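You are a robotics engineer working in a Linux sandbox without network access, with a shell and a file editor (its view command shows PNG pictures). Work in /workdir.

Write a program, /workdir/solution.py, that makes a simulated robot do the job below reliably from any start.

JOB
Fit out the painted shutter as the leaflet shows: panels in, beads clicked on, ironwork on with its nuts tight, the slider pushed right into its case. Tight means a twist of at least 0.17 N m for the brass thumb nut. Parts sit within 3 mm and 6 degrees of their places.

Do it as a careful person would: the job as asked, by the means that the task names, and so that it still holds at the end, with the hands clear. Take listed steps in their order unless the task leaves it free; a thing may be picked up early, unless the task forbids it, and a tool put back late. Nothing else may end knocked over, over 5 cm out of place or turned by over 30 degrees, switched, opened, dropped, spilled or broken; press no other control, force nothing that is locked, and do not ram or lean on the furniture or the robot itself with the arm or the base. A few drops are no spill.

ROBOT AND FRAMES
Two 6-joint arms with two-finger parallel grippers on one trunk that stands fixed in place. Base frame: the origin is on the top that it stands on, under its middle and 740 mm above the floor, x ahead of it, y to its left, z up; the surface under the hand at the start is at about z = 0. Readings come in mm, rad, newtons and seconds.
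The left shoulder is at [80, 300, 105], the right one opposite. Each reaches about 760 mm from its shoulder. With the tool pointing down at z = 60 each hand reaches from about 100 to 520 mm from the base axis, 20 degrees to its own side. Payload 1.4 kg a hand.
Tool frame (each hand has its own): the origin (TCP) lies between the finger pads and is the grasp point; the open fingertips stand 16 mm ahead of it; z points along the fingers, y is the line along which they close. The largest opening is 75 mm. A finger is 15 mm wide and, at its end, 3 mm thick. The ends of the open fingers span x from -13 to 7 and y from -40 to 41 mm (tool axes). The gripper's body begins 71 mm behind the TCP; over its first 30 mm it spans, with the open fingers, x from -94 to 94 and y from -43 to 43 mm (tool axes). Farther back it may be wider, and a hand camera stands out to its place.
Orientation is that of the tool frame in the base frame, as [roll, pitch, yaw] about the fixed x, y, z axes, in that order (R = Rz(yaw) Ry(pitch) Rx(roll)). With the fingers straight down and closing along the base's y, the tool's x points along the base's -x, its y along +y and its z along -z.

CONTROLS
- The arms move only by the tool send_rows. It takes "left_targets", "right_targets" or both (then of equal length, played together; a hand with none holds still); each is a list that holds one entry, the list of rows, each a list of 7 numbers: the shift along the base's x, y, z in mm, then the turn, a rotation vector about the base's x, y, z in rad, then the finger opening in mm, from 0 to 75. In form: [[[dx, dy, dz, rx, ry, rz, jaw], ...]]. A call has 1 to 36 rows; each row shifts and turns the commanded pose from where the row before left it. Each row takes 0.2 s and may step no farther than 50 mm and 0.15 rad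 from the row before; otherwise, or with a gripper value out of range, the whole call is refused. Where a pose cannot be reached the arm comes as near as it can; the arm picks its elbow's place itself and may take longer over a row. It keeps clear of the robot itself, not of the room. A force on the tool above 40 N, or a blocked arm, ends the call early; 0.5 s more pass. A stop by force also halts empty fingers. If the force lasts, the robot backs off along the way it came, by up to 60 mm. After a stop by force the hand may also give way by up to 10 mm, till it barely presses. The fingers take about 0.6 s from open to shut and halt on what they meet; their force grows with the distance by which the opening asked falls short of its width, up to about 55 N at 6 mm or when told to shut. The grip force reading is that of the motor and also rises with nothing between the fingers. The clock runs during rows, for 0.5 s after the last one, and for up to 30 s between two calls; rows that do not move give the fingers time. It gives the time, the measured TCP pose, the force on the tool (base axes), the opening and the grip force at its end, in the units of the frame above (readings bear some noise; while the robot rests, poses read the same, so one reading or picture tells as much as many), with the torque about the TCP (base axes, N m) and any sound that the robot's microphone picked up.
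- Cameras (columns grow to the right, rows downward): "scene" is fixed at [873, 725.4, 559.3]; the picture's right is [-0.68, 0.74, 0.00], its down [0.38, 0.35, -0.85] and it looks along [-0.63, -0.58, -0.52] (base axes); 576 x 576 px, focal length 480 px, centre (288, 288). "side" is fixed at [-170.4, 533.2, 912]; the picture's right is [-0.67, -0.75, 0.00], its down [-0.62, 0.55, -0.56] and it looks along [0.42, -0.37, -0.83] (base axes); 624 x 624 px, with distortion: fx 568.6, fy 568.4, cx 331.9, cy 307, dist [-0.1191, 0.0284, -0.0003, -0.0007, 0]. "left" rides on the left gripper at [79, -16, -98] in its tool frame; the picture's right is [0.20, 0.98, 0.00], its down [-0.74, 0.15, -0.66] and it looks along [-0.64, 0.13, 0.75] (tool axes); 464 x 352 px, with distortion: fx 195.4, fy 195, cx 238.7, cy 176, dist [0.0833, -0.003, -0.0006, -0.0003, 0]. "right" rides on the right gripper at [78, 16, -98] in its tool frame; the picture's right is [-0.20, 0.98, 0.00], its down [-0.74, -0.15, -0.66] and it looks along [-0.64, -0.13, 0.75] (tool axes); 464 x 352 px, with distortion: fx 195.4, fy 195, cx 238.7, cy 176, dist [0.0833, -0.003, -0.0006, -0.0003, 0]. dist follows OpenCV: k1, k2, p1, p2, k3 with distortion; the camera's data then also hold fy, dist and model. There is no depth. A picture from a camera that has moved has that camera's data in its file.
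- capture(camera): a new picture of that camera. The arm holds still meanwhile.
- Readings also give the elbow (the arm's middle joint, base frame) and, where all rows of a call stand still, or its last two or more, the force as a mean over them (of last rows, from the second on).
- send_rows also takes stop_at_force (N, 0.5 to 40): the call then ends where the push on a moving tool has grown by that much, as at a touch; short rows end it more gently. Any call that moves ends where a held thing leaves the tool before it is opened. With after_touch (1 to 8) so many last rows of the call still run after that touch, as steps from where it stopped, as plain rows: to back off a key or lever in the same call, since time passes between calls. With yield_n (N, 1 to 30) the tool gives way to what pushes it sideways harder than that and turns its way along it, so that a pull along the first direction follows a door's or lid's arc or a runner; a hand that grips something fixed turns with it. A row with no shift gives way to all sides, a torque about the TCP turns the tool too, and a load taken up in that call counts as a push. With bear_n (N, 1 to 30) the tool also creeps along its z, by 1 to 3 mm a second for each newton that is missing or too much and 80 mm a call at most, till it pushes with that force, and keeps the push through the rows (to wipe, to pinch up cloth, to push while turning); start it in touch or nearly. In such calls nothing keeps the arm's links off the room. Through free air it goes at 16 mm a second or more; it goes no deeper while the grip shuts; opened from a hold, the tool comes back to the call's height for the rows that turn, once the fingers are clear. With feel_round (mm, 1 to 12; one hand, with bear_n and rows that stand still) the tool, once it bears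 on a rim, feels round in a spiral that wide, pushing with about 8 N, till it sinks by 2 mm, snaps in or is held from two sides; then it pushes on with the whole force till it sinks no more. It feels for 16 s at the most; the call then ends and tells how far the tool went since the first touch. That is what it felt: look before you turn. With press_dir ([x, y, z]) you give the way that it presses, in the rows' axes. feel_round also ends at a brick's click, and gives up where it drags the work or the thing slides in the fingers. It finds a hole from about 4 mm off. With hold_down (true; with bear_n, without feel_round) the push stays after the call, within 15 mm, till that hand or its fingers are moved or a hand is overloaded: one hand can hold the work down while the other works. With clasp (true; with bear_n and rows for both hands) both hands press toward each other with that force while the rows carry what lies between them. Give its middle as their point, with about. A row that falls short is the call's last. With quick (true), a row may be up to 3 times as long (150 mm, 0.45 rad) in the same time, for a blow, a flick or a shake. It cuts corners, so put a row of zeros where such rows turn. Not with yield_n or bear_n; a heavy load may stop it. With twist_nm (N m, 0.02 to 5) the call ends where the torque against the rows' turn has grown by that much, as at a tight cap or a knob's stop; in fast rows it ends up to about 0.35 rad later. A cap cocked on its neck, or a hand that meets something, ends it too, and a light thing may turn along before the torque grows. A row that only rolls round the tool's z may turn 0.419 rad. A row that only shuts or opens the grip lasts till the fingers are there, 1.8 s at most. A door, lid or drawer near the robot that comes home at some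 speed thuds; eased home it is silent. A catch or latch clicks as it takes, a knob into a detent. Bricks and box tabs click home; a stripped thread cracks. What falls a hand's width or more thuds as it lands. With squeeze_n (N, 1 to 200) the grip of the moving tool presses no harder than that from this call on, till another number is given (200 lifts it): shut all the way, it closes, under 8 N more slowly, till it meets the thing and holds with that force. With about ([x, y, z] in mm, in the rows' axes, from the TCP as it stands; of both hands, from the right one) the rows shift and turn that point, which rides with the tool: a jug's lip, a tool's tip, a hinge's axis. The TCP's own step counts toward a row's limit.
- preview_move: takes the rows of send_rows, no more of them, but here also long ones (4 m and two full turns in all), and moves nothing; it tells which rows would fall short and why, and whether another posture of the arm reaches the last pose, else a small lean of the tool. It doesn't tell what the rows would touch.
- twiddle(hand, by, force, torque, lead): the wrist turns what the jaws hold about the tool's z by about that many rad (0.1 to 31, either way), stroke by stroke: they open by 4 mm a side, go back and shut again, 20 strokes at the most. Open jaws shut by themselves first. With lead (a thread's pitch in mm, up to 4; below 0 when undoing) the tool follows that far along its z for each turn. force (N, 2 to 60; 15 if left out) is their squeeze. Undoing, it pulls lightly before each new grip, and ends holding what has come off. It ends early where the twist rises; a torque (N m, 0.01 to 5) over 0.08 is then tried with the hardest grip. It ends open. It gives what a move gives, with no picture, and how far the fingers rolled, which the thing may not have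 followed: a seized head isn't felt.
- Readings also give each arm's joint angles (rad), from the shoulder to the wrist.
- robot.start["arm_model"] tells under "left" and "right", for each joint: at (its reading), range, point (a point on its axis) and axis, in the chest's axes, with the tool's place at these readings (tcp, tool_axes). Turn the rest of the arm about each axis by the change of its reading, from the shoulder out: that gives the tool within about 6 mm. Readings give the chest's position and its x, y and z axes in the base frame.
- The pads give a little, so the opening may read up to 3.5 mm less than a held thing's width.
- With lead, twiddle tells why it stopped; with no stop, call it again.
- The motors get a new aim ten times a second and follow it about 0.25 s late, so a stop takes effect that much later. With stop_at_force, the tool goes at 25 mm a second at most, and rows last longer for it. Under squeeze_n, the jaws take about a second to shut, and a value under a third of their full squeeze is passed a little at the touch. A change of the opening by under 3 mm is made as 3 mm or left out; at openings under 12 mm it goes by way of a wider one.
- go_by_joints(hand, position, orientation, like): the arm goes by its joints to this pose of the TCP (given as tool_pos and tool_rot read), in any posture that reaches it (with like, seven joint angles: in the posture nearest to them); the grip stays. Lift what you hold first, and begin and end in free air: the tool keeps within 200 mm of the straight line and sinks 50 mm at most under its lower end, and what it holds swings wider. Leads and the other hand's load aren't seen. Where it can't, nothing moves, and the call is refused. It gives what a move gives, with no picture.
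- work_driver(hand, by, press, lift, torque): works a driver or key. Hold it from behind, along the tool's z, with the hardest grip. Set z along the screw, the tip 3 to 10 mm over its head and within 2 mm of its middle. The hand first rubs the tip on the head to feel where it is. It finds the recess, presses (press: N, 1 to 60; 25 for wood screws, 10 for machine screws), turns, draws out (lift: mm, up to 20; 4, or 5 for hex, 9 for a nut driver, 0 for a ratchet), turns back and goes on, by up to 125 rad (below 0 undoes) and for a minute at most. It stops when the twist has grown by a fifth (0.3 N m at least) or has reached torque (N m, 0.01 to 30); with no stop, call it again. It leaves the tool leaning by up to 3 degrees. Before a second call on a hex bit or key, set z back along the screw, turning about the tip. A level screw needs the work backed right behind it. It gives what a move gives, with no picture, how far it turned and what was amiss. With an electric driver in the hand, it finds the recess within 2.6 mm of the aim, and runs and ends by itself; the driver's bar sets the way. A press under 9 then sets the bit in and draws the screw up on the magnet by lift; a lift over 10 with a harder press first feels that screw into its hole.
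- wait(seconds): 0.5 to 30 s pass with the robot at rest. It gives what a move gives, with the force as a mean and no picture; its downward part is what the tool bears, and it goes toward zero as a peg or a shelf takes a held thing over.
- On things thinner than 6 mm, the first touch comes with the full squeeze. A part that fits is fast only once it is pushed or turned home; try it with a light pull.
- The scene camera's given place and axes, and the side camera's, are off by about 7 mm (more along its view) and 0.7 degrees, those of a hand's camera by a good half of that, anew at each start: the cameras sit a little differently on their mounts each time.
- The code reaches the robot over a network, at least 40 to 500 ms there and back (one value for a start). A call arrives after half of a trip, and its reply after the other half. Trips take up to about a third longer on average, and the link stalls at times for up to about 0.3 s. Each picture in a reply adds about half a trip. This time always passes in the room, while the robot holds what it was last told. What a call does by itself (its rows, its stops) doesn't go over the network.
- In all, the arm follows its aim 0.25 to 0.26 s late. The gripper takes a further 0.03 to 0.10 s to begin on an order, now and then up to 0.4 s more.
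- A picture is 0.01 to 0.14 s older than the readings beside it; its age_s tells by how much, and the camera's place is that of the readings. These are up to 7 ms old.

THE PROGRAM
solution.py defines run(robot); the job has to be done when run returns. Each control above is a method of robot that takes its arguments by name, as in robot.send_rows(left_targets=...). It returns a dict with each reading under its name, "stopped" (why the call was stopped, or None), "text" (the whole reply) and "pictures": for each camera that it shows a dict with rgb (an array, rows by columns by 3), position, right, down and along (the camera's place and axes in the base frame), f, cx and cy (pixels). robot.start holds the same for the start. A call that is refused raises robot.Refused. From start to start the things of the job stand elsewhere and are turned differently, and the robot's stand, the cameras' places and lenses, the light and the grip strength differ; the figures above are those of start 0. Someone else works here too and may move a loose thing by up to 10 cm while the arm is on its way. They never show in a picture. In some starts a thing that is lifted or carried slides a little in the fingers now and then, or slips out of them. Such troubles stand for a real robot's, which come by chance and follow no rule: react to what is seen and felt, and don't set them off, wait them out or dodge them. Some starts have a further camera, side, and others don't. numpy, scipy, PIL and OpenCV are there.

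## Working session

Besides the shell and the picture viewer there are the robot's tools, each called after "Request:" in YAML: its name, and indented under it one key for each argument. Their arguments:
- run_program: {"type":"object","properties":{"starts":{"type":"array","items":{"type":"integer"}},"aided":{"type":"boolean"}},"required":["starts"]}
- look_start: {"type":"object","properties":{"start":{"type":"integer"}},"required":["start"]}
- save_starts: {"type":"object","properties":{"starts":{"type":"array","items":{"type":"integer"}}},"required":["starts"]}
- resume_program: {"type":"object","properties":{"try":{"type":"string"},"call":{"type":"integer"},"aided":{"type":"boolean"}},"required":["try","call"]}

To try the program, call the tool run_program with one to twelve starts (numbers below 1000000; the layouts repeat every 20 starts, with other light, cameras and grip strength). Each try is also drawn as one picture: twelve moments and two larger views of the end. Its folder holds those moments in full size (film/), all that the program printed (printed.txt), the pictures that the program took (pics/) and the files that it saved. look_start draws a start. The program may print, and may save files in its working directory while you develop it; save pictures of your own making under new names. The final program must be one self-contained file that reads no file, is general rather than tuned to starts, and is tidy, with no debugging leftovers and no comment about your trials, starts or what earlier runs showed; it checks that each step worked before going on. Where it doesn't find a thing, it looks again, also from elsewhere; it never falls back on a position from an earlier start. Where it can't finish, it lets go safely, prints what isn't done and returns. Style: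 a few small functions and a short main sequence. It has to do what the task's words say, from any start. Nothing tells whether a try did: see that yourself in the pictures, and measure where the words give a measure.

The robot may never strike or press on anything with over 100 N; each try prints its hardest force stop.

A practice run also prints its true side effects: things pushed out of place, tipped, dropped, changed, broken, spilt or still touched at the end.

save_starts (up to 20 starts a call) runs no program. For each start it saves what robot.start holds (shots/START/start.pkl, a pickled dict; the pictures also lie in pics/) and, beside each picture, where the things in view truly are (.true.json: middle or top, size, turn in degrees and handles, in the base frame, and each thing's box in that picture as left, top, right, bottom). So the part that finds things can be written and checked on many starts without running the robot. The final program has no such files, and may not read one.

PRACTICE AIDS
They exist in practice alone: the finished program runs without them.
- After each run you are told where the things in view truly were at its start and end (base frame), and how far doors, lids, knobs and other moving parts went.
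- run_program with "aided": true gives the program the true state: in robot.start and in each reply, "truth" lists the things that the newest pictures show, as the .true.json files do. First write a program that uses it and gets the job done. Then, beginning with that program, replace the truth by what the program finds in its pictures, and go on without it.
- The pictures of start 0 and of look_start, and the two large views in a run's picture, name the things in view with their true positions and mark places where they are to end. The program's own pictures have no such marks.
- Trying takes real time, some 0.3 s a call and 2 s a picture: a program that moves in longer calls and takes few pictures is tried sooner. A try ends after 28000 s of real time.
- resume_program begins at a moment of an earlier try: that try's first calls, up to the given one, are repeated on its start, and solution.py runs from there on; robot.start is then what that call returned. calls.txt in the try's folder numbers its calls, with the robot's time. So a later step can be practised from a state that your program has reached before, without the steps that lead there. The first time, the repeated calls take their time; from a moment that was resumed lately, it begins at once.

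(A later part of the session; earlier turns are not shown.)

```bash
cd /workdir && cat src/a_model.py src/b_vision.py
```

```text
"""Fits out the painted shutter: panels, beads, ironwork, nuts and slider.

All poses are 4 x 4 matrices in mm, in shutter axes: the origin lies on the bench under the shutter's
middle, x points toward the hinge side, z up. A part's own origin is the middle of its underside, with
x along its length. The hand cameras fit edge models of the shutter and the parts to each picture;
every such fit also refines a model of the arm's errors.
"""
import itertools

import cv2
import numpy as np
from numpy.linalg import inv, norm
from scipy.spatial import ConvexHull
from scipy.spatial.transform import Rotation

# ---------------------------------------------------------------- poses


def shift(x, y, z):
    T = np.eye(4)
    T[:3, 3] = x, y, z
    return T


def turn(axis, angle):
    T, i, j = np.eye(4), (axis + 1) % 3, (axis + 2) % 3
    T[i, i] = T[j, j] = np.cos(angle)
    T[j, i], T[i, j] = np.sin(angle), -np.sin(angle)
    return T


def spot(x, y, z, degrees=0):
    return shift(x, y, z) @ turn(2, np.radians(degrees))


def from_vector(d):
    T = shift(*d[:3])
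    T[:3, :3] = cv2.Rodrigues(np.array(d[3:], float))[0]
    return T


def to_vector(T):
    return np.r_[T[:3, 3], Rotation.from_matrix(T[:3, :3]).as_rotvec()]


def carry(T, points):
    return np.asarray(points) @ T[:3, :3].T + T[:3, 3]


def unit(v):
    return v / np.maximum(norm(v, axis=-1, keepdims=True), 1e-9)


def ramp(value, zero, one):
    return ((value - zero) / (one - zero)).clip(0, 1)


def spread(mm, degrees):
    """Standard deviations of a pose, as six numbers."""
    return np.r_[np.broadcast_to(mm, 3), np.radians(np.broadcast_to(degrees, 3))]


def heading(T):
    return np.degrees(np.arctan2(T[1, 0], T[0, 0]))


# ---------------------------------------------------------------- shapes

ANY, RED, PLY, TEAL, ORANGE, BLACK, BRASS, STEEL, BENCH = range(9)
# Weighted log brightness, log red / green and log blue / green of each material.
COLOURS = np.array([[2.05, .17, -.27], [1.98, .60, -.32], [2.20, .16, -.34], [2.18, -.40, -.03],
                    [2.02, .60, -.60], [1.72, .06, -.06], [1.95, .33, -1.2], [2.05, .08, -.10],
                    [2.05, .18, -.26]])
BOARD, TOP, PLATE = 9.0, 36.7, 3.0    # heights of the board, of the shutter's face and of an iron plate


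def box(xs, ys, zs):
    return np.array(list(itertools.product(xs, ys, zs)), float)


def rod(a, b, radius, sides=16):
    axis = unit(np.subtract(b, a))
    u = unit(np.cross(axis, (0, 1, 0) if abs(axis[1]) < .9 else (1, 0, 0)))
    t = np.arange(sides) * 2 * np.pi / sides
    ring = radius * (1 + 3.3 / sides ** 2) * (np.outer(np.cos(t), u) + np.outer(np.sin(t), np.cross(axis, u)))
    return np.vstack([ring + a, ring + b])


class Shape:
    """Convex solids, each (corners, material), and upright holes, each (x, y, radius), in its plate."""

    def __init__(self, solids, holes=()):
        self.solids, self.holes = solids, holes
        self.corners = np.vstack([corners for corners, _ in solids])
        self.materials = np.array([material for _, material in solids])
        planes, first, ends, faces = [], [], [], []
        for corners, _ in solids:
            hull = ConvexHull(corners)
            sides, face = np.unique(hull.equations.round(4) + 0., axis=0, return_inverse=True)
            first.append(sum(map(len, planes)))
            planes.append(sides)
            face = face.ravel() + first[-1]
            for (f, k), g in np.ndenumerate(hull.neighbors):
                if g > f and face[f] != face[g]:
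                    ends.append(corners[np.delete(hull.simplices[f], k)])
                    faces.append((face[f], face[g]))
        self.planes, self.first = np.vstack(planes), np.array(first)
        self.ends, self.faces = np.array(ends), np.array(faces)
        self.radius = norm(self.corners, axis=1).max()
        skin = np.linspace(self.ends[:, 0], self.ends[:, 1], 15).reshape(-1, 3)
        self.skin = skin[np.unique((skin // 9).astype(int), axis=0, return_index=True)[1]]

    def hit(self, eye, rays):
        """Multiple of each ray at which it first meets the shape, and the material and the normal there."""
        slope = (rays @ self.planes[:, :3].T + 1e-12).astype(np.float32)
        t = -(self.planes[:, :3] @ eye + self.planes[:, 3]).astype(np.float32) / slope
        enter = np.maximum.reduceat(np.where(slope < 0, t, -1e9), self.first, 1)
        leave = np.minimum.reduceat(np.where(slope > 0, t, 1e9), self.first, 1)
        enter[(enter > leave) | (enter < 0)] = 1e9
        depth = enter.min(1)
        return depth, self.materials[enter.argmin(1)], self.planes[abs(t - depth[:, None]).argmin(1), :3]

    def distance(self, points):
        heights = (points @ self.planes[:, :3].T + self.planes[:, 3]).astype(np.float32)
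        return np.maximum.reduceat(heights, self.first, 1).min(1)


STUDS = [(88.3, 125), (88.3, -125), (-93, 175), (-93, 15), (-93, -45)]
PINS = [(88.3, 151), (88.3, 99), (88.3, -99), (88.3, -151), (-77, -165), (-109, -165)]


def shutter_shape():
    """The frame with its rebates, tongues, studs and pins, on its board on the bench."""
    solids = []
    for zs, x, y in (((TOP - 10, TOP), 46, 55.8), ((BOARD, TOP - 10), 37.4, 47.4)):
        solids += [(box((s * x, s * 125), (-200, 200), zs), RED) for s in (1, -1)]
        solids += [(box((-x, x), ys, zs), RED) for ys in ((-200, -85 - y), (y - 85, 85 - y), (85 + y, 200))]
    for middle, s in itertools.product((85, -85), (1, -1)):
        solids += [(box((s * 47.6, s * 52.4), (middle - 58.5, middle + 58.5), (TOP, TOP + 4.8)), PLY),
                   (box((-29.7, 29.7), (middle + s * 57.6, middle + s * 62.4), (TOP, TOP + 4.8)), PLY),
                   (box((s * 85, s * 137), (2 * middle, 2.5 * middle), (BOARD, BOARD + 10)), PLY)]
    solids += [(rod((x, y, TOP), (x, y, TOP + 13.5), 2.7, 8), STEEL) for x, y in STUDS]
    solids += [(rod((x, y, TOP), (x, y, TOP + 6.6), 2.1, 8), STEEL) for x, y in PINS]
    return Shape(solids + [(box((-149.7, 229.2), (-449, 449), (0, BOARD)), PLY),
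                           (box((-900, 900), (-1500, 1500), (-50, 0)), BENCH)])


def bead_shape(length):
    return Shape([(box((.4 - length / 2, length / 2 - .4), (-8.55, 8.55), (.6, 13.1)), TEAL)])


BOW = [(-57, 0, 6), (-40, 0, 25), (-20, 0, 36.8), (20, 0, 36.8), (40, 0, 25), (57, 0, 6)]
SHUTTER = shutter_shape()
SHAPES = {
    "panel": Shape([(box((-54.9, 54.9), (-45, 45), (1.2, 9.3)), ORANGE),
                    (box((-30, 30), (-20.2, 20.2), (9.3, 20.5)), ORANGE)]),
    "long bead": bead_shape(138),
    "short bead": bead_shape(80),
    "hinge": Shape([(box((-36, 36), (-37, 22), (0, PLATE)), BLACK), (box((-25, 25), (22, 29), (0, PLATE)), BLACK),
                    (rod((-25, 29.6, 7.6), (25, 29.6, 7.6), 7.3), BLACK)],
                   [(0, -14.8, 3.6), (26, -14.8, 3), (-26, -14.8, 3)]),
    "case": Shape([(box((-84, 84), (-22, 22), (0, 3.4)), BLACK),
                   (box((-29, 84), (-8.6, 8.6), (3.4, 18)), BLACK)],
                  [(-69, 0, 3.7), (51, 16, 3.1), (51, -16, 3.1)]),
    "handle": Shape([(box((s * 52, s * 95), (-13, 13), (0, PLATE)), BLACK) for s in (1, -1)]
                    + [(rod(a, b, 5.1, 12), BLACK) for a, b in zip(BOW, BOW[1:])],
                    [(80, 0, 3.6), (-80, 0, 3.6)]),
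    "nut": Shape([(rod((0, 0, 8), (0, 0, 19.6), 11.7, 24), BRASS), (rod((0, 0, 0), (0, 0, 8), 7.5), BRASS)]),
    "slider": Shape([(box((-62, 62), (-5, 5), (0, 10)), STEEL),
                     (np.vstack([rod((-41.5, 0, 20.7), (-41.5, 0, 31), 7.8),
                                 rod((-41.5, 0, 31), (-41.5, 0, 33.6), 5.2)]), BRASS)]),
}
# The leaflet's steps, in order: each kind of part with its places.
STEPS = {
    "panel": [spot(0, y, TOP - 10, 90) for y in (85, -85)],
    "long bead": [spot(x, y, TOP, 90) for y in (85, -85) for x in (50, -50)],
    "short bead": [spot(0, y, TOP) for y in (-145, -25, 25, 145)],
    "hinge": [spot(103.1, y, TOP, -90) for y in (-125, 125)],
    "case": [spot(-93, -114, TOP, -90)],
    "handle": [spot(-93, 95, TOP, -90)],
    "nut": [spot(x, y, TOP + PLATE) for x, y in STUDS],
    "slider": [spot(-93, -158.5, TOP + 3.8, -90)],
}


class Part:
    """A part where it is believed to be; a held part's pose is relative to the tool."""

    def __init__(self, kind, pose, score=0.):
        self.kind, self.shape, self.pose, self.score = kind, SHAPES[kind], pose, score
        self.fitted = self.whole = False


# ---------------------------------------------------------------- pictures


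def tint(rgb):
    """Colours in the terms of COLOURS."""
    v = np.log(np.maximum(rgb, 0) + 8)
    return np.stack([.45 * v.mean(-1), v[..., 0] - v[..., 1], v[..., 2] - v[..., 1]], -1)


class View:
    """A picture with its lens, its camera's pose and a mask of the pixels that show the room."""

    def __init__(self, picture):
        self.rgb = picture["rgb"].astype(np.float32)
        self.focal = np.array([picture["f"], picture.get("fy", picture["f"])])
        self.centre = np.array([picture["cx"], picture["cy"]]) - .5
        self.lens = np.array(picture.get("dist", np.zeros(5)))
        self.pose = shift(*picture["position"])
        axes = np.array([picture["right"], picture["down"], picture["along"]]).T
        self.pose[:3, :3] = Rotation.from_matrix(axes).as_matrix()
        self.free = np.zeros(self.rgb.shape[:2], bool)
        self.free[2:-2, 2:-2] = True

    def pixels(self, points):
        """Where points, given in the camera's axes, are seen."""
        x, y = (np.clip(points[..., i] / np.maximum(points[..., 2], 1), -2, 2) for i in (0, 1))
        r, k = x * x + y * y, self.lens
        scale = 1 + r * (k[0] + k[1] * r)
        return self.centre + self.focal * np.stack([x * scale + 2 * k[2] * x * y + k[3] * (r + 2 * x * x),
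                                                    y * scale + 2 * k[3] * x * y + k[2] * (r + 2 * y * y)], -1)

    def normals(self, points, tangents):
        """Normals of edges in the picture, and the pixels that these edges move per mm along each axis."""
        normal = unit(self.pixels(points + .1 * unit(tangents)) - self.pixels(points))[:, ::-1] * (1, -1)
        moves = [((self.pixels(points + d) - self.pixels(points - d)) * normal).sum(1) for d in np.eye(3) / 2]
        return normal, np.stack(moves, 1)

    def shows(self, pixels):
        i = np.rint(pixels).astype(int)
        return self.free[i[..., 1].clip(0, self.free.shape[0] - 1), i[..., 0].clip(0, self.free.shape[1] - 1)]

    def colours(self, pixels):
        u = pixels.astype(np.float32)
        return cv2.remap(self.rgb, u[..., 0], u[..., 1], cv2.INTER_CUBIC, borderMode=cv2.BORDER_REPLICATE)


def cast(scene, rays):
    """First hits of rays from the camera in a scene of (shape, pose in the camera's axes)."""
    depth, material, normal = np.full(len(rays), 1e9), np.full(len(rays), ANY), np.zeros_like(rays)
    for shape, pose in scene:
        some = np.flatnonzero(norm(np.cross(unit(rays), pose[:3, 3]), axis=1) < shape.radius)
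        if len(some):
            t, m, n = shape.hit(inv(pose)[:3, 3], rays[some] @ pose[:3, :3])
            nearer = t < depth[some]
            some = some[nearer]
            depth[some], material[some], normal[some] = t[nearer], m[nearer], n[nearer] @ pose[:3, :3].T
    return depth, material, normal


def edge_points(shape, eye, focal):
    """Points with tangents, about 3 pixels apart, on the edges and hole rims that face the eye."""
    front = (shape.planes[:, :3] @ eye + shape.planes[:, 3] > 0)[shape.faces]
    sharp = shape.planes[shape.faces, :3].prod(1).sum(1) < .6
    a, b = shape.ends[(front[:, 0] != front[:, 1]) | (front[:, 0] & sharp)].transpose(1, 0, 2)
    sight = (a + b) / 2 - eye
    counts = np.ceil(norm(np.cross(b - a, unit(sight)), axis=1) * focal / norm(sight, axis=1) / 3)
    counts = counts.astype(int).clip(1, 150)
    edge = np.repeat(np.arange(len(counts)), counts)
    t = (np.arange(len(edge)) - (np.cumsum(counts) - counts)[edge] + .5) / counts[edge]
    points, tangents = [a[edge] + (b - a)[edge] * t[:, None]], [(b - a)[edge]]
    for x, y, radius in shape.holes:
        sight = eye - (x, y, 0)
        if focal * (2 * radius * sight[2] - PLATE * norm(sight[:2])) / (sight @ sight) < 3.5:
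            continue
        angle = np.arctan2(eye[1] - y, eye[0] - x) + np.radians(range(-75, 76, 25))
        out = np.c_[np.cos(angle), np.sin(angle), 0 * angle]
        points.append(radius * out + (x, y, PLATE))
        tangents.append(np.cross(out, (0, 0, 1)))
    return np.vstack(points), np.vstack(tangents), np.arange(sum(map(len, points))) >= len(edge)


def outline(view, shape, pose, scene):
    """Visible points of a shape's edges, in the camera's axes.

    Each comes with its normal, its moves, the materials on both sides and its flank: 0 or 1 at the ends, else 2.
    """
    points, tangents, rim = edge_points(shape, inv(pose)[:3, 3], view.focal[0])
    flank = np.where(rim | (abs(tangents[:, 0]) > abs(tangents[:, 1])), 2, points[:, 0] > 0)
    points, tangents = carry(pose, points), tangents @ pose[:3, :3].T
    keep = view.shows(view.pixels(points)) & (points[:, 2] > 20)
    points, tangents, rim, flank = points[keep], tangents[keep], rim[keep], flank[keep]
    normal, moves = view.normals(points, tangents)
    aside = .5 * moves / np.maximum((moves ** 2).sum(1, keepdims=True), 1e-9)
    (t0, m0, n0), (t1, m1, n1) = cast(scene, points - aside), cast(scene, points + aside)
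    hidden_by = (1 - np.maximum(t0, t1)) * norm(points, axis=1)
    keep = (hidden_by < 2.5) & (rim | (m0 != m1) | ((n0 * n1).sum(1) < .6) | (abs(t0 - t1) > .04))
    sides = np.where(rim[:, None], ANY, np.c_[m0, m1])
    return points[keep], normal[keep], moves[keep], sides[keep], flank[keep]


def find_edges(view, pixels, normal, sides, reach):
    """Offset along each normal to the edge that best parts the expected materials, and its merit."""
    if not len(pixels):
        return np.zeros(0), np.zeros(0)
    steps = np.arange(-reach - 2.5, reach + 2.6, .5)
    line, along = pixels[:, None] + steps[:, None] * normal[:, None], normal[:, None, ::-1] * (1, -1)
    rgb = sum(view.colours(line + k * along) for k in (-1, 0, 1)) / 3
    slope = norm(rgb[:, 2:] - rgb[:, :-2], axis=-1)
    slope = (slope[:, :-2] + 2 * slope[:, 1:-1] + slope[:, 2:]) / 4
    before, here, after = slope[:, 2:-4], slope[:, 3:-3], slope[:, 4:-2]
    colour, steps = tint(rgb), steps[5:-5]
    change, due = colour[:, 9:-1] - colour[:, 1:-9], (COLOURS[sides[:, 1]] - COLOURS[sides[:, 0]])[:, None]
    size, vague = norm(change, axis=-1), np.isin(sides, (ANY, STEEL))
    merit = (unit(change) * unit(due)).sum(-1) * (.6 * ramp(size, 0, .12) + .4 * ramp(size, 0, .4))
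    for k, seen in enumerate((colour[:, 1:-9], colour[:, 9:-1])):
        off = norm((seen - COLOURS[sides[:, k], None])[..., 1:], axis=-1)
        merit *= np.exp(-(off / np.where(sides[:, k, None] == BRASS, 1.4, .7)) ** 2)
    merit = np.where(vague.any(1)[:, None], .7 * ramp(size, 0, .25), np.maximum(merit, .4 * ramp(size, 0, .15)))
    merit = np.where((sides == (ANY, BLACK)).all(1)[:, None], ramp(change[..., 0], 0, -.25), merit)
    merit *= (here >= before) & (here > after) & view.shows(line[:, 5:-5])
    merit *= ramp(here, 1, 5)
    best = np.arange(len(pixels)), (merit * np.exp(-.4 * (steps / reach) ** 2)).argmax(1)
    fine = .25 * (before - after)[best] / np.minimum((before - 2 * here + after)[best], -1e-6)
    return steps[best[1]] + fine.clip(-.5, .5), np.where(merit[best] > .2, merit[best], 0)


def edge_terms(view, shape, pose, scene, reach):
    """Normal equations for a small move of a shape in the camera's axes; per flank, points that fit and all points."""
    points, normal, moves, sides, flank = outline(view, shape, pose, scene)
    offset, merit = find_edges(view, view.pixels(points), normal, sides, reach)
    jacobian = np.c_[moves, np.cross(points, moves)]
    weight = merit / (1 + (offset / max(reach / 3, .7)) ** 2) * np.where((sides == BENCH).any(1), .3, 1)
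    agreement = ramp(merit, 0, .45) * np.exp(-(offset / 1.5) ** 2)
    telling = np.where((sides[:, 0] != sides[:, 1]) | (sides[:, 0] == ANY), 1, .25)
    tally = np.array([np.bincount(flank, agreement * telling, 3), np.bincount(flank, telling, 3)])
    return jacobian.T @ (jacobian * weight[:, None]), jacobian.T @ (weight * offset), tally


def adjoint(T):
    """Turns a small move in T's own axes into one in the axes that T is given in."""
    R = T[:3, :3]
    return np.block([[R, np.cross(T[:3, 3], R.T).T], [np.zeros((3, 3)), R]])


def fit_view(view, doubt, parts, part=None, part_doubt=None, mount=None, reaches=(5, 3, 2, 2)):
    """Refines the camera's pose (given its covariance; None holds it) and one part's pose by their edges.

    With a mount (the camera's pose in the tool) that part is a held one, and its doubt is in tool axes.
    Returns the camera's new covariance, and the share of the shutter's edges that fit.
    """
    first_view, first_part = view.pose, part.pose if part else np.eye(4)
    prior = np.zeros((12, 12))
    prior[:6, :6] = np.eye(6) * 1e12 if doubt is None else inv(doubt)
    axes = np.eye(6) if mount is None else adjoint(first_part)
    prior[6:, 6:] = np.eye(6) if part is None else axes.T @ np.diag(part_doubt ** -2.) @ axes
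    others, agreement = [p for p in parts if p is not part], 0.
    for reach in reaches:
        back = inv(view.pose)
        scene = [(SHUTTER, back)] + [(p.shape, back @ p.pose) for p in others]
        known = [] if doubt is None else [0] + [i + 1 for i, p in enumerate(others) if p.fitted]
        if part:
            scene.append((part.shape, (back if mount is None else inv(mount)) @ part.pose))
        H = prior.copy()
        g = -prior @ np.r_[to_vector(inv(first_view) @ view.pose),
                           to_vector(inv(first_part) @ part.pose) if part else np.zeros(6)]
        for i in known:
            h, b, (good, count) = edge_terms(view, *scene[i], scene, reach)
            H[:6, :6] += h
            g[:6] -= b
            agreement = good.sum() / (count.sum() + 20) if i == 0 else agreement
        if part:
            h, b, (good, count) = edge_terms(view, *scene[-1], scene, reach)
            link = np.hstack([-np.eye(6) * (mount is None), adjoint(scene[-1][1])])
            H += link.T @ h @ link
            g += link.T @ b
            part.score = good.sum() / (count.sum() + 3) * ((good + .5) / (count + .5))[:2].min() ** .5
            part.whole = count[:2].min() > 1.5
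        step = np.linalg.solve(H, g)
        view.pose = view.pose @ from_vector(step[:6])
        if part:
            part.pose = part.pose @ from_vector(step[6:])
    return inv(H)[:6, :6], agreement


# ---------------------------------------------------------------- finding things


def likeness(colour, material):
    """From 0 to 1: how much each colour looks like the material."""
    light, red, blue = np.moveaxis(colour, -1, 0)
    if material == TEAL:
        return ramp(red, 0, -.2)
    if material == RED:
        return ramp(red, .25, .4) * ramp(blue, -.55, -.45)
    if material == ORANGE:
        return ramp(red, .3, .45) * ramp(blue, -.25, -.4)
    if material == BRASS:
        return ramp(blue, -.5, -.75) * ramp(red, .62, .5)
    if material == STEEL:    # it mirrors the room, so it is known only by standing out
        around = cv2.medianBlur((colour * 60 + 80).clip(0, 255).astype(np.uint8), 21)
        return ramp(norm(colour - (around - 79.5) / 60, axis=-1), .06, .2)
    return ramp(blue, -.22, -.13) * ramp(abs(red - .05), .25, .15) * ramp(light, 2.2, 2.05)


def top_view(view, middle, half, z, cell):
    """Colours of a square of the level z from above, where they are seen, and the square's corner."""
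    corner = np.subtract(middle, half)
    xs, ys = (corner[i] + np.arange(0, 2 * half, cell) for i in (0, 1))
    grid = np.stack([*np.meshgrid(xs, ys), np.full((len(ys), len(xs)), z)], -1)
    pixels = view.pixels(carry(inv(view.pose), grid))
    return tint(view.colours(pixels)), view.shows(pixels), corner


def stencil(boxes, degrees, cell, rim):
    """+1 inside boxes (x0, x1, y0, y1) turned by an angle, -1 in a band around them, each summing to one."""
    half = int((np.abs(boxes).reshape(-1, 2, 2).max(2) ** 2).sum(1).max() ** .5 / cell + rim / cell + 2)
    steps = np.arange(-half, half + 1) * cell
    x, y, _ = np.moveaxis(carry(spot(0, 0, 0, -degrees), np.stack(np.broadcast_arrays(steps, steps[:, None], 0), -1)), -1, 0)
    gap = np.min([np.max([x0 - x, x - x1, y0 - y, y - y1], 0) for x0, x1, y0, y1 in boxes], 0)
    inside, band = gap < 0, (gap > rim / 3) & (gap < rim)
    return (inside / inside.sum() - band / band.sum()).astype(np.float32)


def best_matches(layers, angles, cell, rim, least, most):
    """Peaks (score, x, y, degrees) of the match between top views and their boxes, best first."""
    scores = np.array([np.min([cv2.filter2D(image.astype(np.float32), -1, stencil(boxes, a, cell, rim),
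                                            borderType=cv2.BORDER_CONSTANT) for image, boxes in layers], 0)
                       for a in angles])
    best = cv2.GaussianBlur(scores.max(0), (0, 0), 1)
    peaks = np.argwhere((best > least) & (best >= cv2.dilate(best, np.ones((13, 13)))))
    return sorted(((best[r, c], c * cell, r * cell, angles[scores[:, r, c].argmax()]) for r, c in peaks))[::-1][:most]


FRAME_BOXES = [(46, 125, -200, 200), (-125, -46, -200, 200), (-46, 46, -200, -141), (-46, 46, -29, 29),
               (-46, 46, 141, 200)]
# For each kind, layers of its plan: colour, height and boxes.
PLANS = {"panel": [(ORANGE, 8, [(-55, 55, -45, 45)])],
         "long bead": [(TEAL, 8, [(-69, 69, -9, 9)])],
         "short bead": [(TEAL, 8, [(-40, 40, -9, 9)])],
         "hinge": [(BLACK, 3, [(-36, 36, -37, 22), (-25, 25, 22, 37)])],
         "case": [(BLACK, 3, [(-84, 84, -22, 22)])],
         "handle": [(BLACK, 2, [(-95, -52, -13, 13), (52, 95, -13, 13)])],
         "nut": [(BRASS, 13, [(-12, 12, -8, 8), (-8, 8, -12, 12)])],
         "slider": [(STEEL, 6, [(-62, 62, -6, 6)]), (BRASS, 26, [(-50, -33, -8, 8)])]}
TWO_WAY = ("panel", "long bead", "short bead", "handle", "nut")    # alike after half a turn


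def shutter_match(views, middle, half, angles):
    """The score and pose of the red frame that best explains the views."""
    image = 0
    for view in views:
        colour, seen, corner = top_view(view, middle, half, TOP, 3)
        red = likeness(colour, RED)
        image = image + seen * (red - (1 - red) * ramp(colour[..., 2], -.2, -.3) * ramp(colour[..., 0], 1.9, 2.1))
    found = best_matches([(image / len(views), FRAME_BOXES)], angles, 3, 24, 0, 1) or [(0, half, half, 0)]
    score, x, y, degrees = found[0]
    return score, spot(corner[0] + x, corner[1] + y, 0, degrees)


def ground(pose):
    """Height of the surface under a pose."""
    x, y = pose[:2, 3]
    return TOP if abs(x) < 125 and abs(y) < 200 else BOARD if -150 < x < 229 and abs(y) < 449 else 0.


def lying_doubt(part):
    """How uncertain a loose part's pose is: across an edge it may lie aslant."""
    feet = carry(part.pose, part.shape.corners * (1, 1, 0))
    level = len({ground(shift(*foot)) for foot in feet}) == 1
    return spread((8, 8, .4), (.3, .3, 8)) if level else spread((8, 8, 4), (6, 6, 8))


def inside_score(view, part):
    """From 0 to 1: whether the part's body has its colour and enough of it is in view."""
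    mix, score = np.random.default_rng(0), 1.
    for material in set(part.shape.materials) - {STEEL}:
        points = np.vstack([mix.dirichlet(np.full(len(corners), 1.5 / len(corners)), 60) @ corners
                            for corners, m in part.shape.solids if m == material])
        pixels = view.pixels(carry(inv(view.pose) @ part.pose, points))
        seen, like = view.shows(pixels), likeness(tint(view.colours(pixels[None])[0]), material)
        score *= ramp(seen.mean(), .1, .4) * ramp((like * seen).sum() / (seen.sum() + 1), .1, .6)
    return score


def detect(view, kind, middle, half, others=(), level=BOARD):
    """Loose parts of one kind that the view shows in a square, best first."""
    layers, found = [], []
    for material, height, boxes in PLANS[kind]:
        colour, seen, corner = top_view(view, middle, half, level + height, 2)
        layers.append((likeness(colour, material) * seen, boxes))
    if layers[-1][0].sum() < 20:
        return found
    angles = range(0, 1 if kind == "nut" else 180 if kind in TWO_WAY else 360, 6)
    for _, x, y, degrees in best_matches(layers, angles, 2, 12, .25, 6):
        for extra in {"hinge": (0, 90, 180, 270), "case": (0, 180)}.get(kind, [0]):
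            pose = spot(corner[0] + x, corner[1] + y, 0, degrees + extra)
            pose[:2, 3] += (view.pose - pose)[:2, 3] * (ground(pose) - level) / (view.pose[2, 3] - level - height)
            pose[2, 3] = ground(pose)
            part = Part(kind, pose)
            fit_view(view, None, others, part, lying_doubt(part), reaches=(8, 5, 3, 2, 2))
            part.score *= inside_score(view, part)
            found.append(part)
    return sorted(found, key=lambda p: -p.score)
```

```bash
cd /workdir && cat src/c_arm.py src/d_plan.py
```

```text
# ---------------------------------------------------------------- arms

DOWN = np.diag([-1., 1, -1, 1])                        # the tool with its fingers straight down
FLANGE = shift(-44, 0, -166.25) @ DOWN                 # the tool as seen from the wrist
LOW = np.array([-2.4, -1.5, -1.0, -3.05, -1.5, -2.04])
HIGH = np.array([2.4, 2.0, 1.45, -.05, 1.5, 2.04])
# The left hand's finger outlines as its camera sees them, each from its root outside over the tip to the inside.
FINGERS = np.array([[[5.3, -25.7, -59.5], [5.4, -25.6, -54.7], [5.3, -8.1, -12.7], [4.9, -3.5, 14.1],
                     [4.6, -.8, 16.3], [-11.4, -.4, 9.3], [-50.5, -2.8, -35.5]],
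                    [[3.3, 24.5, -65.6], [5.0, 22.6, -49.4], [5.3, 6.9, -12.4], [5.1, 2.0, 15.3],
                     [3.9, 0, 16.0], [-6.6, -1.5, 12.4], [-49.4, 1.7, -32.4]]])
# Errors of an arm: its foot, joint zeros, sag, the tool's seat, and what holds near the last look alone.
ERRORS = np.r_[spread((25, 25, 5), (1, 1, 3)), np.radians([2.5] * 4 + [4] + [.8] * 5), spread(1, .3), spread(.8, .2)]
LOCAL = slice(22, 28)


def forward(a):
    """The tool's pose, from the arm's foot, at joint angles a."""
    return (turn(2, a[0]) @ shift(20, 0, 105) @ turn(1, a[1]) @ shift(0, 0, 264) @ turn(1, a[2]) @ shift(245, 0, 60)
            @ turn(1, a[3]) @ shift(0, 0, -74) @ turn(0, a[4]) @ turn(2, a[5]) @ FLANGE)


def inverse(tool):
    """Joint angles for tool poses given from the arm's foot; out of reach the elbow is past its limit."""
    x, y, up, _ = np.moveaxis(tool @ inv(FLANGE), (-2, -1), (0, 1))
    swing, forearm = np.arctan2(y[3], x[3]), np.hypot(245, 60)
    out, aside = np.cos(swing) * x + np.sin(swing) * y, np.cos(swing) * y - np.sin(swing) * x
    pitch = np.arctan2(out[2], up[2])
    r, z = out[3] - 20 + 74 * np.sin(pitch), up[3] - 105 + 74 * np.cos(pitch)
    bend = np.arccos(np.clip((r * r + z * z - 264 ** 2 - forearm ** 2) / (2 * 264 * forearm), -1, 1))
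    shoulder = np.arctan2(r, z) - np.arctan2(forearm * np.sin(bend), 264 + forearm * np.cos(bend))
    elbow = bend - np.arctan2(245, 60)
    return np.stack([swing, shoulder, elbow, pitch - shoulder - elbow, -np.arcsin(np.clip(aside[2], -1, 1)),
                     np.arctan2(aside[0], aside[1])], -1)


def slack(a):
    """How far, in rad, joint angles are from their nearest limit."""
    return np.minimum(a - LOW, HIGH - a).min(-1)


def joint_path(corners, step=.12):
    """Joint angles in even steps from the first corner through the others."""
    path = []
    for a, b in zip(corners, corners[1:]):
        count = int(max(np.abs(b - a).max() / step, norm(forward(a)[:3, 3] - forward(b)[:3, 3]) / (290 * step))) + 1
        path += [a + (b - a) * (k + 1) / count for k in range(count)]
    return path


def between(A, B, t):
    T = shift(*(A[:3, 3] + t * (B[:3, 3] - A[:3, 3])))
    T[:3, :3] = A[:3, :3] @ from_vector(t * to_vector(inv(A) @ B))[:3, :3]
    return T


class Arm:
    """One arm with its hand camera. Its methods take and give true poses, in shutter axes."""

    def __init__(self, robot, name):
        self.robot, self.name, self.side = robot, name, 1 if name == "left" else -1
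        self.foot = shift(60, 300 * self.side, 0)           # in the robot's axes
        self.stand = self.foot                              # in shutter axes, once the shutter is found
        self.errors, self.doubt = np.zeros(len(ERRORS)), np.diag(ERRORS ** 2)
        self.reply, self.jaw, self.held = robot.start, 75., None
        self.looked_from = self.reading()
        self.mount = self.given_mount = inv(self.foot @ self.reading()) @ View(robot.start["pictures"][name]).pose

    def read(self, what):
        return self.reply[f"{self.name}_{what}"]

    def reading(self):
        T = shift(*self.read("tool_pos"))
        T[:3, :3] = Rotation.from_euler("xyz", self.read("tool_rot")).as_matrix()
        return inv(self.foot) @ T

    def true(self, reading, errors=None):
        """Where the tool is when it reads so."""
        e, a = self.errors if errors is None else errors, inverse(reading)
        upper, fore, hand = np.sin(a[1]), np.cos(a[1] + a[2]), np.sin(a[1:4].sum())
        sag = [0, e[11] * upper + e[12] * fore, e[13] * fore, e[14] * hand, e[15] * np.sin(a[4]), 0]
        bent = forward(a + np.r_[0, e[6:11]] + sag) @ inv(forward(a)) @ reading
        return self.stand @ from_vector(e[:6]) @ bent @ from_vector(e[16:22] + e[LOCAL])

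    def tool(self):
        return self.true(self.reading())

    def aim(self, goal):
        """The reading at which the tool is at the goal."""
        reading = inv(self.stand @ from_vector(self.errors[:6])) @ goal
        for _ in range(3):
            reading = reading @ inv(self.true(reading)) @ goal
        return reading

    def call(self, control, **arguments):
        self.reply = getattr(self.robot, control)(**arguments)
        return self.reply

    def play(self, readings, jaw=None, rest=0, **options):
        """Moves on through these readings, filling in rows where they lie far apart. Returns why it stopped early."""
        self.jaw = self.jaw if jaw is None else float(min(jaw, 75))
        poses = [self.reading()]
        for goal in readings:
            step, start = to_vector(inv(poses[-1]) @ goal), poses[-1]
            count = int(max(norm(step[:3]) / 40, norm(step[3:]) / .14)) + 1
            poses += [between(start, goal, (k + 1) / count) for k in range(count)]
        poses += poses[-1:] * rest
        rows = [[*map(float, B[:3, 3] - A[:3, 3]), *map(float, to_vector(B @ inv(A))[3:].round(9)), self.jaw]
                for A, B in zip(poses, poses[1:])]
        for first in range(0, len(rows), 36):
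            if self.call("send_rows", **{self.name + "_targets": [rows[first:first + 36]]}, **options)["stopped"]:
                break
        return self.reply["stopped"]

    def angles(self, goals):
        """Roughly, the joint readings at which the tool is at the goals."""
        return inverse(inv(self.stand @ from_vector(self.errors[:6])) @ goals) - np.r_[0, self.errors[6:11]]

    def leaned(self, goal):
        """The goal, leaned outward as little as brings it within reach."""
        x, y = goal[:2, 3] - self.stand[:2, 3]
        pivot = spot(*goal[:3, 3], np.degrees(np.arctan2(y, x)))
        choices = np.array([pivot @ turn(1, -lean) @ inv(pivot) @ goal for lean in np.arange(0, .9, .02)])
        return choices[slack(self.angles(choices)).clip(max=.03).argmax()]

    def move(self, goal, **options):
        return self.play([self.aim(goal)], **options)

    def grip(self, opening):
        self.play([], opening, rest=1)
        return self.read("gripper_width")

    def miss(self, goal):
        """How far the fingertips, and points 50 mm from them, are from the goal."""
        return norm(to_vector(inv(self.tool()) @ goal) * (1, 1, 1, 50, 50, 50))

    def settle(self, goal, within=.7, tries=5):
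        """Creeps up to a goal in free air, against the joints' friction."""
        for _ in range(tries):
            if self.miss(goal) < within:
                break
            if self.move(goal, rest=1):
                break

    def fingers(self, width):
        return (FINGERS + np.array([[[0, -width / 2, 0]], [[0, width / 2, 0]]])) * (1, self.side, 1)

    def capture(self):
        """A picture that knows the arm's reading and the hand's opening."""
        view = View(self.robot.capture(camera=self.name)["pictures"][self.name])
        view.reading, view.width = inv(self.foot) @ view.pose @ inv(self.given_mount), self.read("gripper_width")
        return view

    def mask_hand(self, view):
        hand = np.zeros(view.free.shape, np.uint8)
        for u in view.pixels(carry(inv(self.mount), self.fingers(view.width))):
            cv2.fillPoly(hand, [np.rint(np.vstack([u, (u[-1, 0], 400), (u[0, 0], 400)])).astype(np.int32)], 1)
        hand[int(u[-1, 1]) - 15:] = 1
        view.free &= cv2.dilate(hand, np.ones((7, 7))) == 0

    def calibrate_mount(self, views):
        """Finds the camera's true place on the hand from the open fingers' outlines."""
        ends = self.fingers(75)
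        edge = np.repeat(range(6), (6, 25, 14, 1, 4, 25))
        t = np.concatenate([(np.arange(n) + .5) / n for n in np.bincount(edge)])[:, None]
        points = (ends[:, edge] * (1 - t) + ends[:, edge + 1] * t).reshape(-1, 3)
        tangents = ((ends[:, edge + 1] - ends[:, edge]) * np.array([-1, 1])[:, None, None] * self.side).reshape(-1, 3)
        sides, prior = np.tile((ANY, BLACK), (len(points), 1)), np.diag(spread((3, 3, 6), .4) ** -2)

        def seen(d):
            back = inv(self.given_mount @ from_vector(d))
            return carry(back, points), *views[0].normals(carry(back, points), tangents @ back[:3, :3].T)

        def contrast(d):
            there, normal, _ = seen(d)
            pixels = views[0].pixels(there) + np.array([-3, 3])[:, None, None] * normal
            return sum(-np.diff(tint(view.colours(pixels))[..., 0], axis=0).clip(-.2, 0).mean() for view in views)

        d = max((np.r_[xyz, 0, 0, 0.] for xyz in box(range(-9, 10, 3), range(-9, 10, 3), range(-20, 21, 4))), key=contrast)
        for reach in (8, 6, 4, 3, 2, 2):
            there, normal, moves = seen(d)
            jacobian, H, g = -np.c_[moves, np.cross(there, moves)], prior.copy(), -prior @ d
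            for view in views:
                offset, merit = find_edges(view, view.pixels(there), normal, sides, reach)
                weight = 4 / len(views) * merit / (1 + (4 * offset / reach) ** 2)
                H += jacobian.T @ (jacobian * weight[:, None])
                g += jacobian.T @ (weight * offset)
            d = d + np.linalg.solve(H, g)
        self.mount = self.given_mount @ from_vector(d)

    def expect(self, view):
        """Sets the view's pose by the arm's model; what was local to the last look fades with distance."""
        keep = .9 * np.exp(-norm(to_vector(inv(self.looked_from) @ view.reading) * (1, 1, 1, 200, 200, 200)) / 60)
        self.errors[LOCAL] *= keep
        self.doubt[LOCAL] *= keep
        self.doubt[:, LOCAL] *= keep
        self.doubt[LOCAL, LOCAL] += np.diag(ERRORS[LOCAL] ** 2) * (1 - keep ** 2)
        self.looked_from = view.reading
        view.pose = self.true(view.reading) @ self.mount

    def learn(self, view, parts, guess=None, **fit):
        """Fits a view and folds the camera pose that it shows into the arm's errors, as a Kalman filter."""
        expected = self.true(view.reading) @ self.mount
        jacobian = np.array([to_vector(inv(expected) @ self.true(view.reading, self.errors + d) @ self.mount)
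                             for d in np.eye(len(ERRORS)) * 1e-5]).T / 1e-5
        before = jacobian @ self.doubt @ jacobian.T
        view.pose = expected if guess is None else guess
        after, agreement = fit_view(view, before, parts, **fit)
        gain, errors = self.doubt @ jacobian.T @ inv(before), self.errors
        for _ in range(3):
            miss = to_vector(inv(self.true(view.reading) @ self.mount) @ view.pose)
            self.errors = errors + gain @ (miss + jacobian @ (self.errors - errors))
        self.doubt = self.doubt - gain @ (before - after) @ gain.T
        return agreement


# ---------------------------------------------------------------- planning

# The leaflet on its stand behind the board, and the wall at the bench's end.
ROOM = Shape([(np.vstack([box((240, 440), (-245, 245), [0]), box([340], (-245, 245), [290])]), ANY),
              (box((-900, 900), (-900, -765), (0, 900)), ANY)])
# The arms' feet and the camera mast, in the robot's axes.
TRUNK = Shape([(rod((60, y, 0), (60, y, 170), 48), ANY) for y in (300, -300)]
              + [(box((25, 97), (y - 102, y + 102), (0, 8)), ANY) for y in (300, -300)]
              + [(rod((0, 0, 0), (0, 0, 55), 55), ANY), (rod((0, 0, 0), (0, 0, 600), 25), ANY)])


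RELAY = 2.5      # the cost of setting a part down on its way
SLIDE = 112      # how far outside its place the slider starts


class Grip:
    """A way to hold a part: the fingertips' place, the turn and tilt of the tool there, and the width held."""

    def __init__(self, point, degrees, tilt, width, cost=0.):
        self.pose = spot(*point, degrees) @ turn(1, -np.radians(tilt)) @ DOWN @ shift(0, 0, -9)
        self.width, self.tilt, self.cost = width, tilt, cost + (tilt / 30) ** 2
        self.opening = width + 12


def grips(point, turns, width, cost=0., tilts=range(-20, 41, 5)):
    return [Grip(point, degrees, tilt, width, cost) for degrees in turns for tilt in tilts]


GRIPS = {"panel": grips((0, 0, 20), (0, 180), 40) + grips((0, 0, 20), (90, 270), 60, .3),
         "long bead": grips((0, 0, 10.5), (0, 180), 18),
         "short bead": grips((0, 0, 10.5), (0, 180), 18),
         "hinge": grips((0, 29.6, 12), (0, 180), 15) + grips((0, 29.6, 11), (90, 270), 52, .3),
         "case": grips((5, 0, 14), (0, 180), 17),
         "handle": grips((0, 0, 33), (0, 180), 10),
         "nut": grips((0, 0, 15), range(0, 360, 20), 24, tilts=(0, 10, 20, 30)),
         "slider": grips((-41.5, 0, 28), range(0, 360, 30), 15.5, tilts=(0, 10, 20, 30))}


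def hand_points(opening):
    """Points (x, y, z, radius) that cover the fingers, the hand, its camera and the wrist, in tool axes."""
    levels = ((13, -6, 3), (7, -12, 4.5), (0, -20, 6), (-12, -31, 8), (-30, -48, 15), (-52, -55, 25))
    points = [(x, s * (opening / 2 + t), z, 0) for z, back, thick in levels for x in np.linspace(5, back, 3)
              for t in (0, thick) for s in (1, -1)]
    points += [(x, y, -81, 10) for x in (-84, -56, -28, 0) for y in (-45, 0, 45)]
    return np.array(points + [(79, 16, -98, 20), (79, -16, -98, 20), (-44, 0, -130, 45)])


def clearance(arm, tool, opening, parts, load=None):
    """Least distance of the hand, the wrist and a part in the hand from all else."""
    hand = hand_points(opening)
    wrist = tool @ inv(FLANGE) @ turn(2, -arm.angles(tool)[5])
    points = np.vstack([carry(tool, hand[:, :3]), carry(wrist, [(55, 0, 0), (0, 0, 74)])])
    radii = np.r_[hand[:, 3], 50, 50]
    if load:
        points = np.vstack([points, carry(tool @ load.pose, load.shape.skin)])
        radii = np.r_[radii, np.zeros(len(load.shape.skin))]
    things = [(SHUTTER, np.eye(4)), (ROOM, np.eye(4)), (TRUNK, arm.stand @ inv(arm.foot))]
    things += [(p.shape, p.pose) for p in parts if norm(p.pose[:3, 3] - tool[:3, 3]) < p.shape.radius + 130]
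    return min((shape.distance(carry(inv(pose), points)) - radii).min() for shape, pose in things)


def reach_cost(arm, tools):
    """0 where tool poses, and those a little above them, are well within reach; more toward its limits."""
    spare = np.minimum(slack(arm.angles(tools)), slack(arm.angles(shift(0, 0, 20) @ tools)))
    return np.where(spare > .015, 2 * ramp(spare, .15, .015) ** 2, np.inf)


def room_cost(arm, tool, grip, parts):
    gap = clearance(arm, shift(0, 0, 6) @ tool, grip.opening, parts)
    return 4 * ramp(gap, 6, 0) + 20 * ramp(gap, 0, -10)


def cheapest(choices, extra):
    """The least (cost, choice) of such pairs after a dearer reckoning adds extra(*choice) to each."""
    best = np.inf, None
    for cost, choice in sorted(choices, key=lambda pair: pair[0]):
        if cost >= best[0]:
            break
        best = min(best, (cost + extra(*choice), choice), key=lambda pair: pair[0])
    return best


def variants(kind, pose):
    """The poses in which a part looks the same as in this one."""
    turns = range(0, 360, 20) if kind == "nut" else (0, 180) if kind in TWO_WAY else [0]
    return [pose @ spot(0, 0, 0, degrees) for degrees in turns]


def transfer(arms, kind, source, place, parts, final=True):
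    """The cheapest way (cost, (arm, grip, pose)) for one hand to bring a part from a pose to a place."""
    ways = [g for g in GRIPS[kind] if not (final and kind == "nut" and g.tilt)]
    poses, choices = np.array([g.pose for g in ways]), []
    for arm in arms:
        take = reach_cost(arm, source @ poses) + [g.cost for g in ways]
        for pose in variants(kind, place) if take.min() < np.inf else []:
            cost = take + reach_cost(arm, pose @ poses)
            if final and kind == "slider":
                cost += reach_cost(arm, pose @ shift(SLIDE, 0, 0) @ poses)
            choices += [(c, (arm, g, pose)) for c, g in zip(cost, ways) if c < np.inf]
    return cheapest(choices, lambda arm, g, pose: sum(room_cost(arm, p @ g.pose, g, parts) for p in (source, pose)))


def free_spots(kind, parts):
    """Level places, clear of all else, where a part can be set down between two grips."""
    shape = SHAPES[kind]
    sole = shape.skin[shape.skin[:, 2] < 2] * (1.1, 1.1, 0)
    for x, y, degrees in itertools.product((-205, -180, -90, 0, 90, 180), range(-400, 401, 40), (0, 45, 90, 135, 180, 270)):
        if degrees >= (1 if kind == "nut" else 180 if kind in TWO_WAY else 360):
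            continue
        pose = spot(x, y, ground(shift(x, y, 0)), degrees)
        above = carry(pose, np.vstack([sole * k + (0, 0, 3) for k in (1, .66, .33)]))
        if (SHUTTER.distance(above - (0, 0, 4)).max() < 0 and SHUTTER.distance(above).min() > 2.5
                and all(p.shape.distance(carry(inv(p.pose), above)).min() > 12 for p in parts)):
            yield pose


def plan(arms, part, place, parts):
    """The next move (cost, (arm, grip, pose)) for a part: to its place, or first to a spot on the way there."""
    others = [p for p in parts if p is not part]
    direct = transfer(arms, part.kind, part.pose, place, others)
    if direct[0] < RELAY:
        return direct
    best = direct
    for pose in free_spots(part.kind, others):
        if TRUNK.distance(carry(arms[0].foot @ inv(arms[0].stand) @ pose, part.shape.skin)).min() > 15:
            cost, move = transfer(arms, part.kind, part.pose, pose, others, final=False)
            cost += RELAY + norm(pose[:2, 3] - place[:2, 3]) / 1000
            if cost < best[0]:
                best = min(best, (cost + transfer(arms, part.kind, pose, place, others)[0], move), key=lambda p: p[0])
    return best
```

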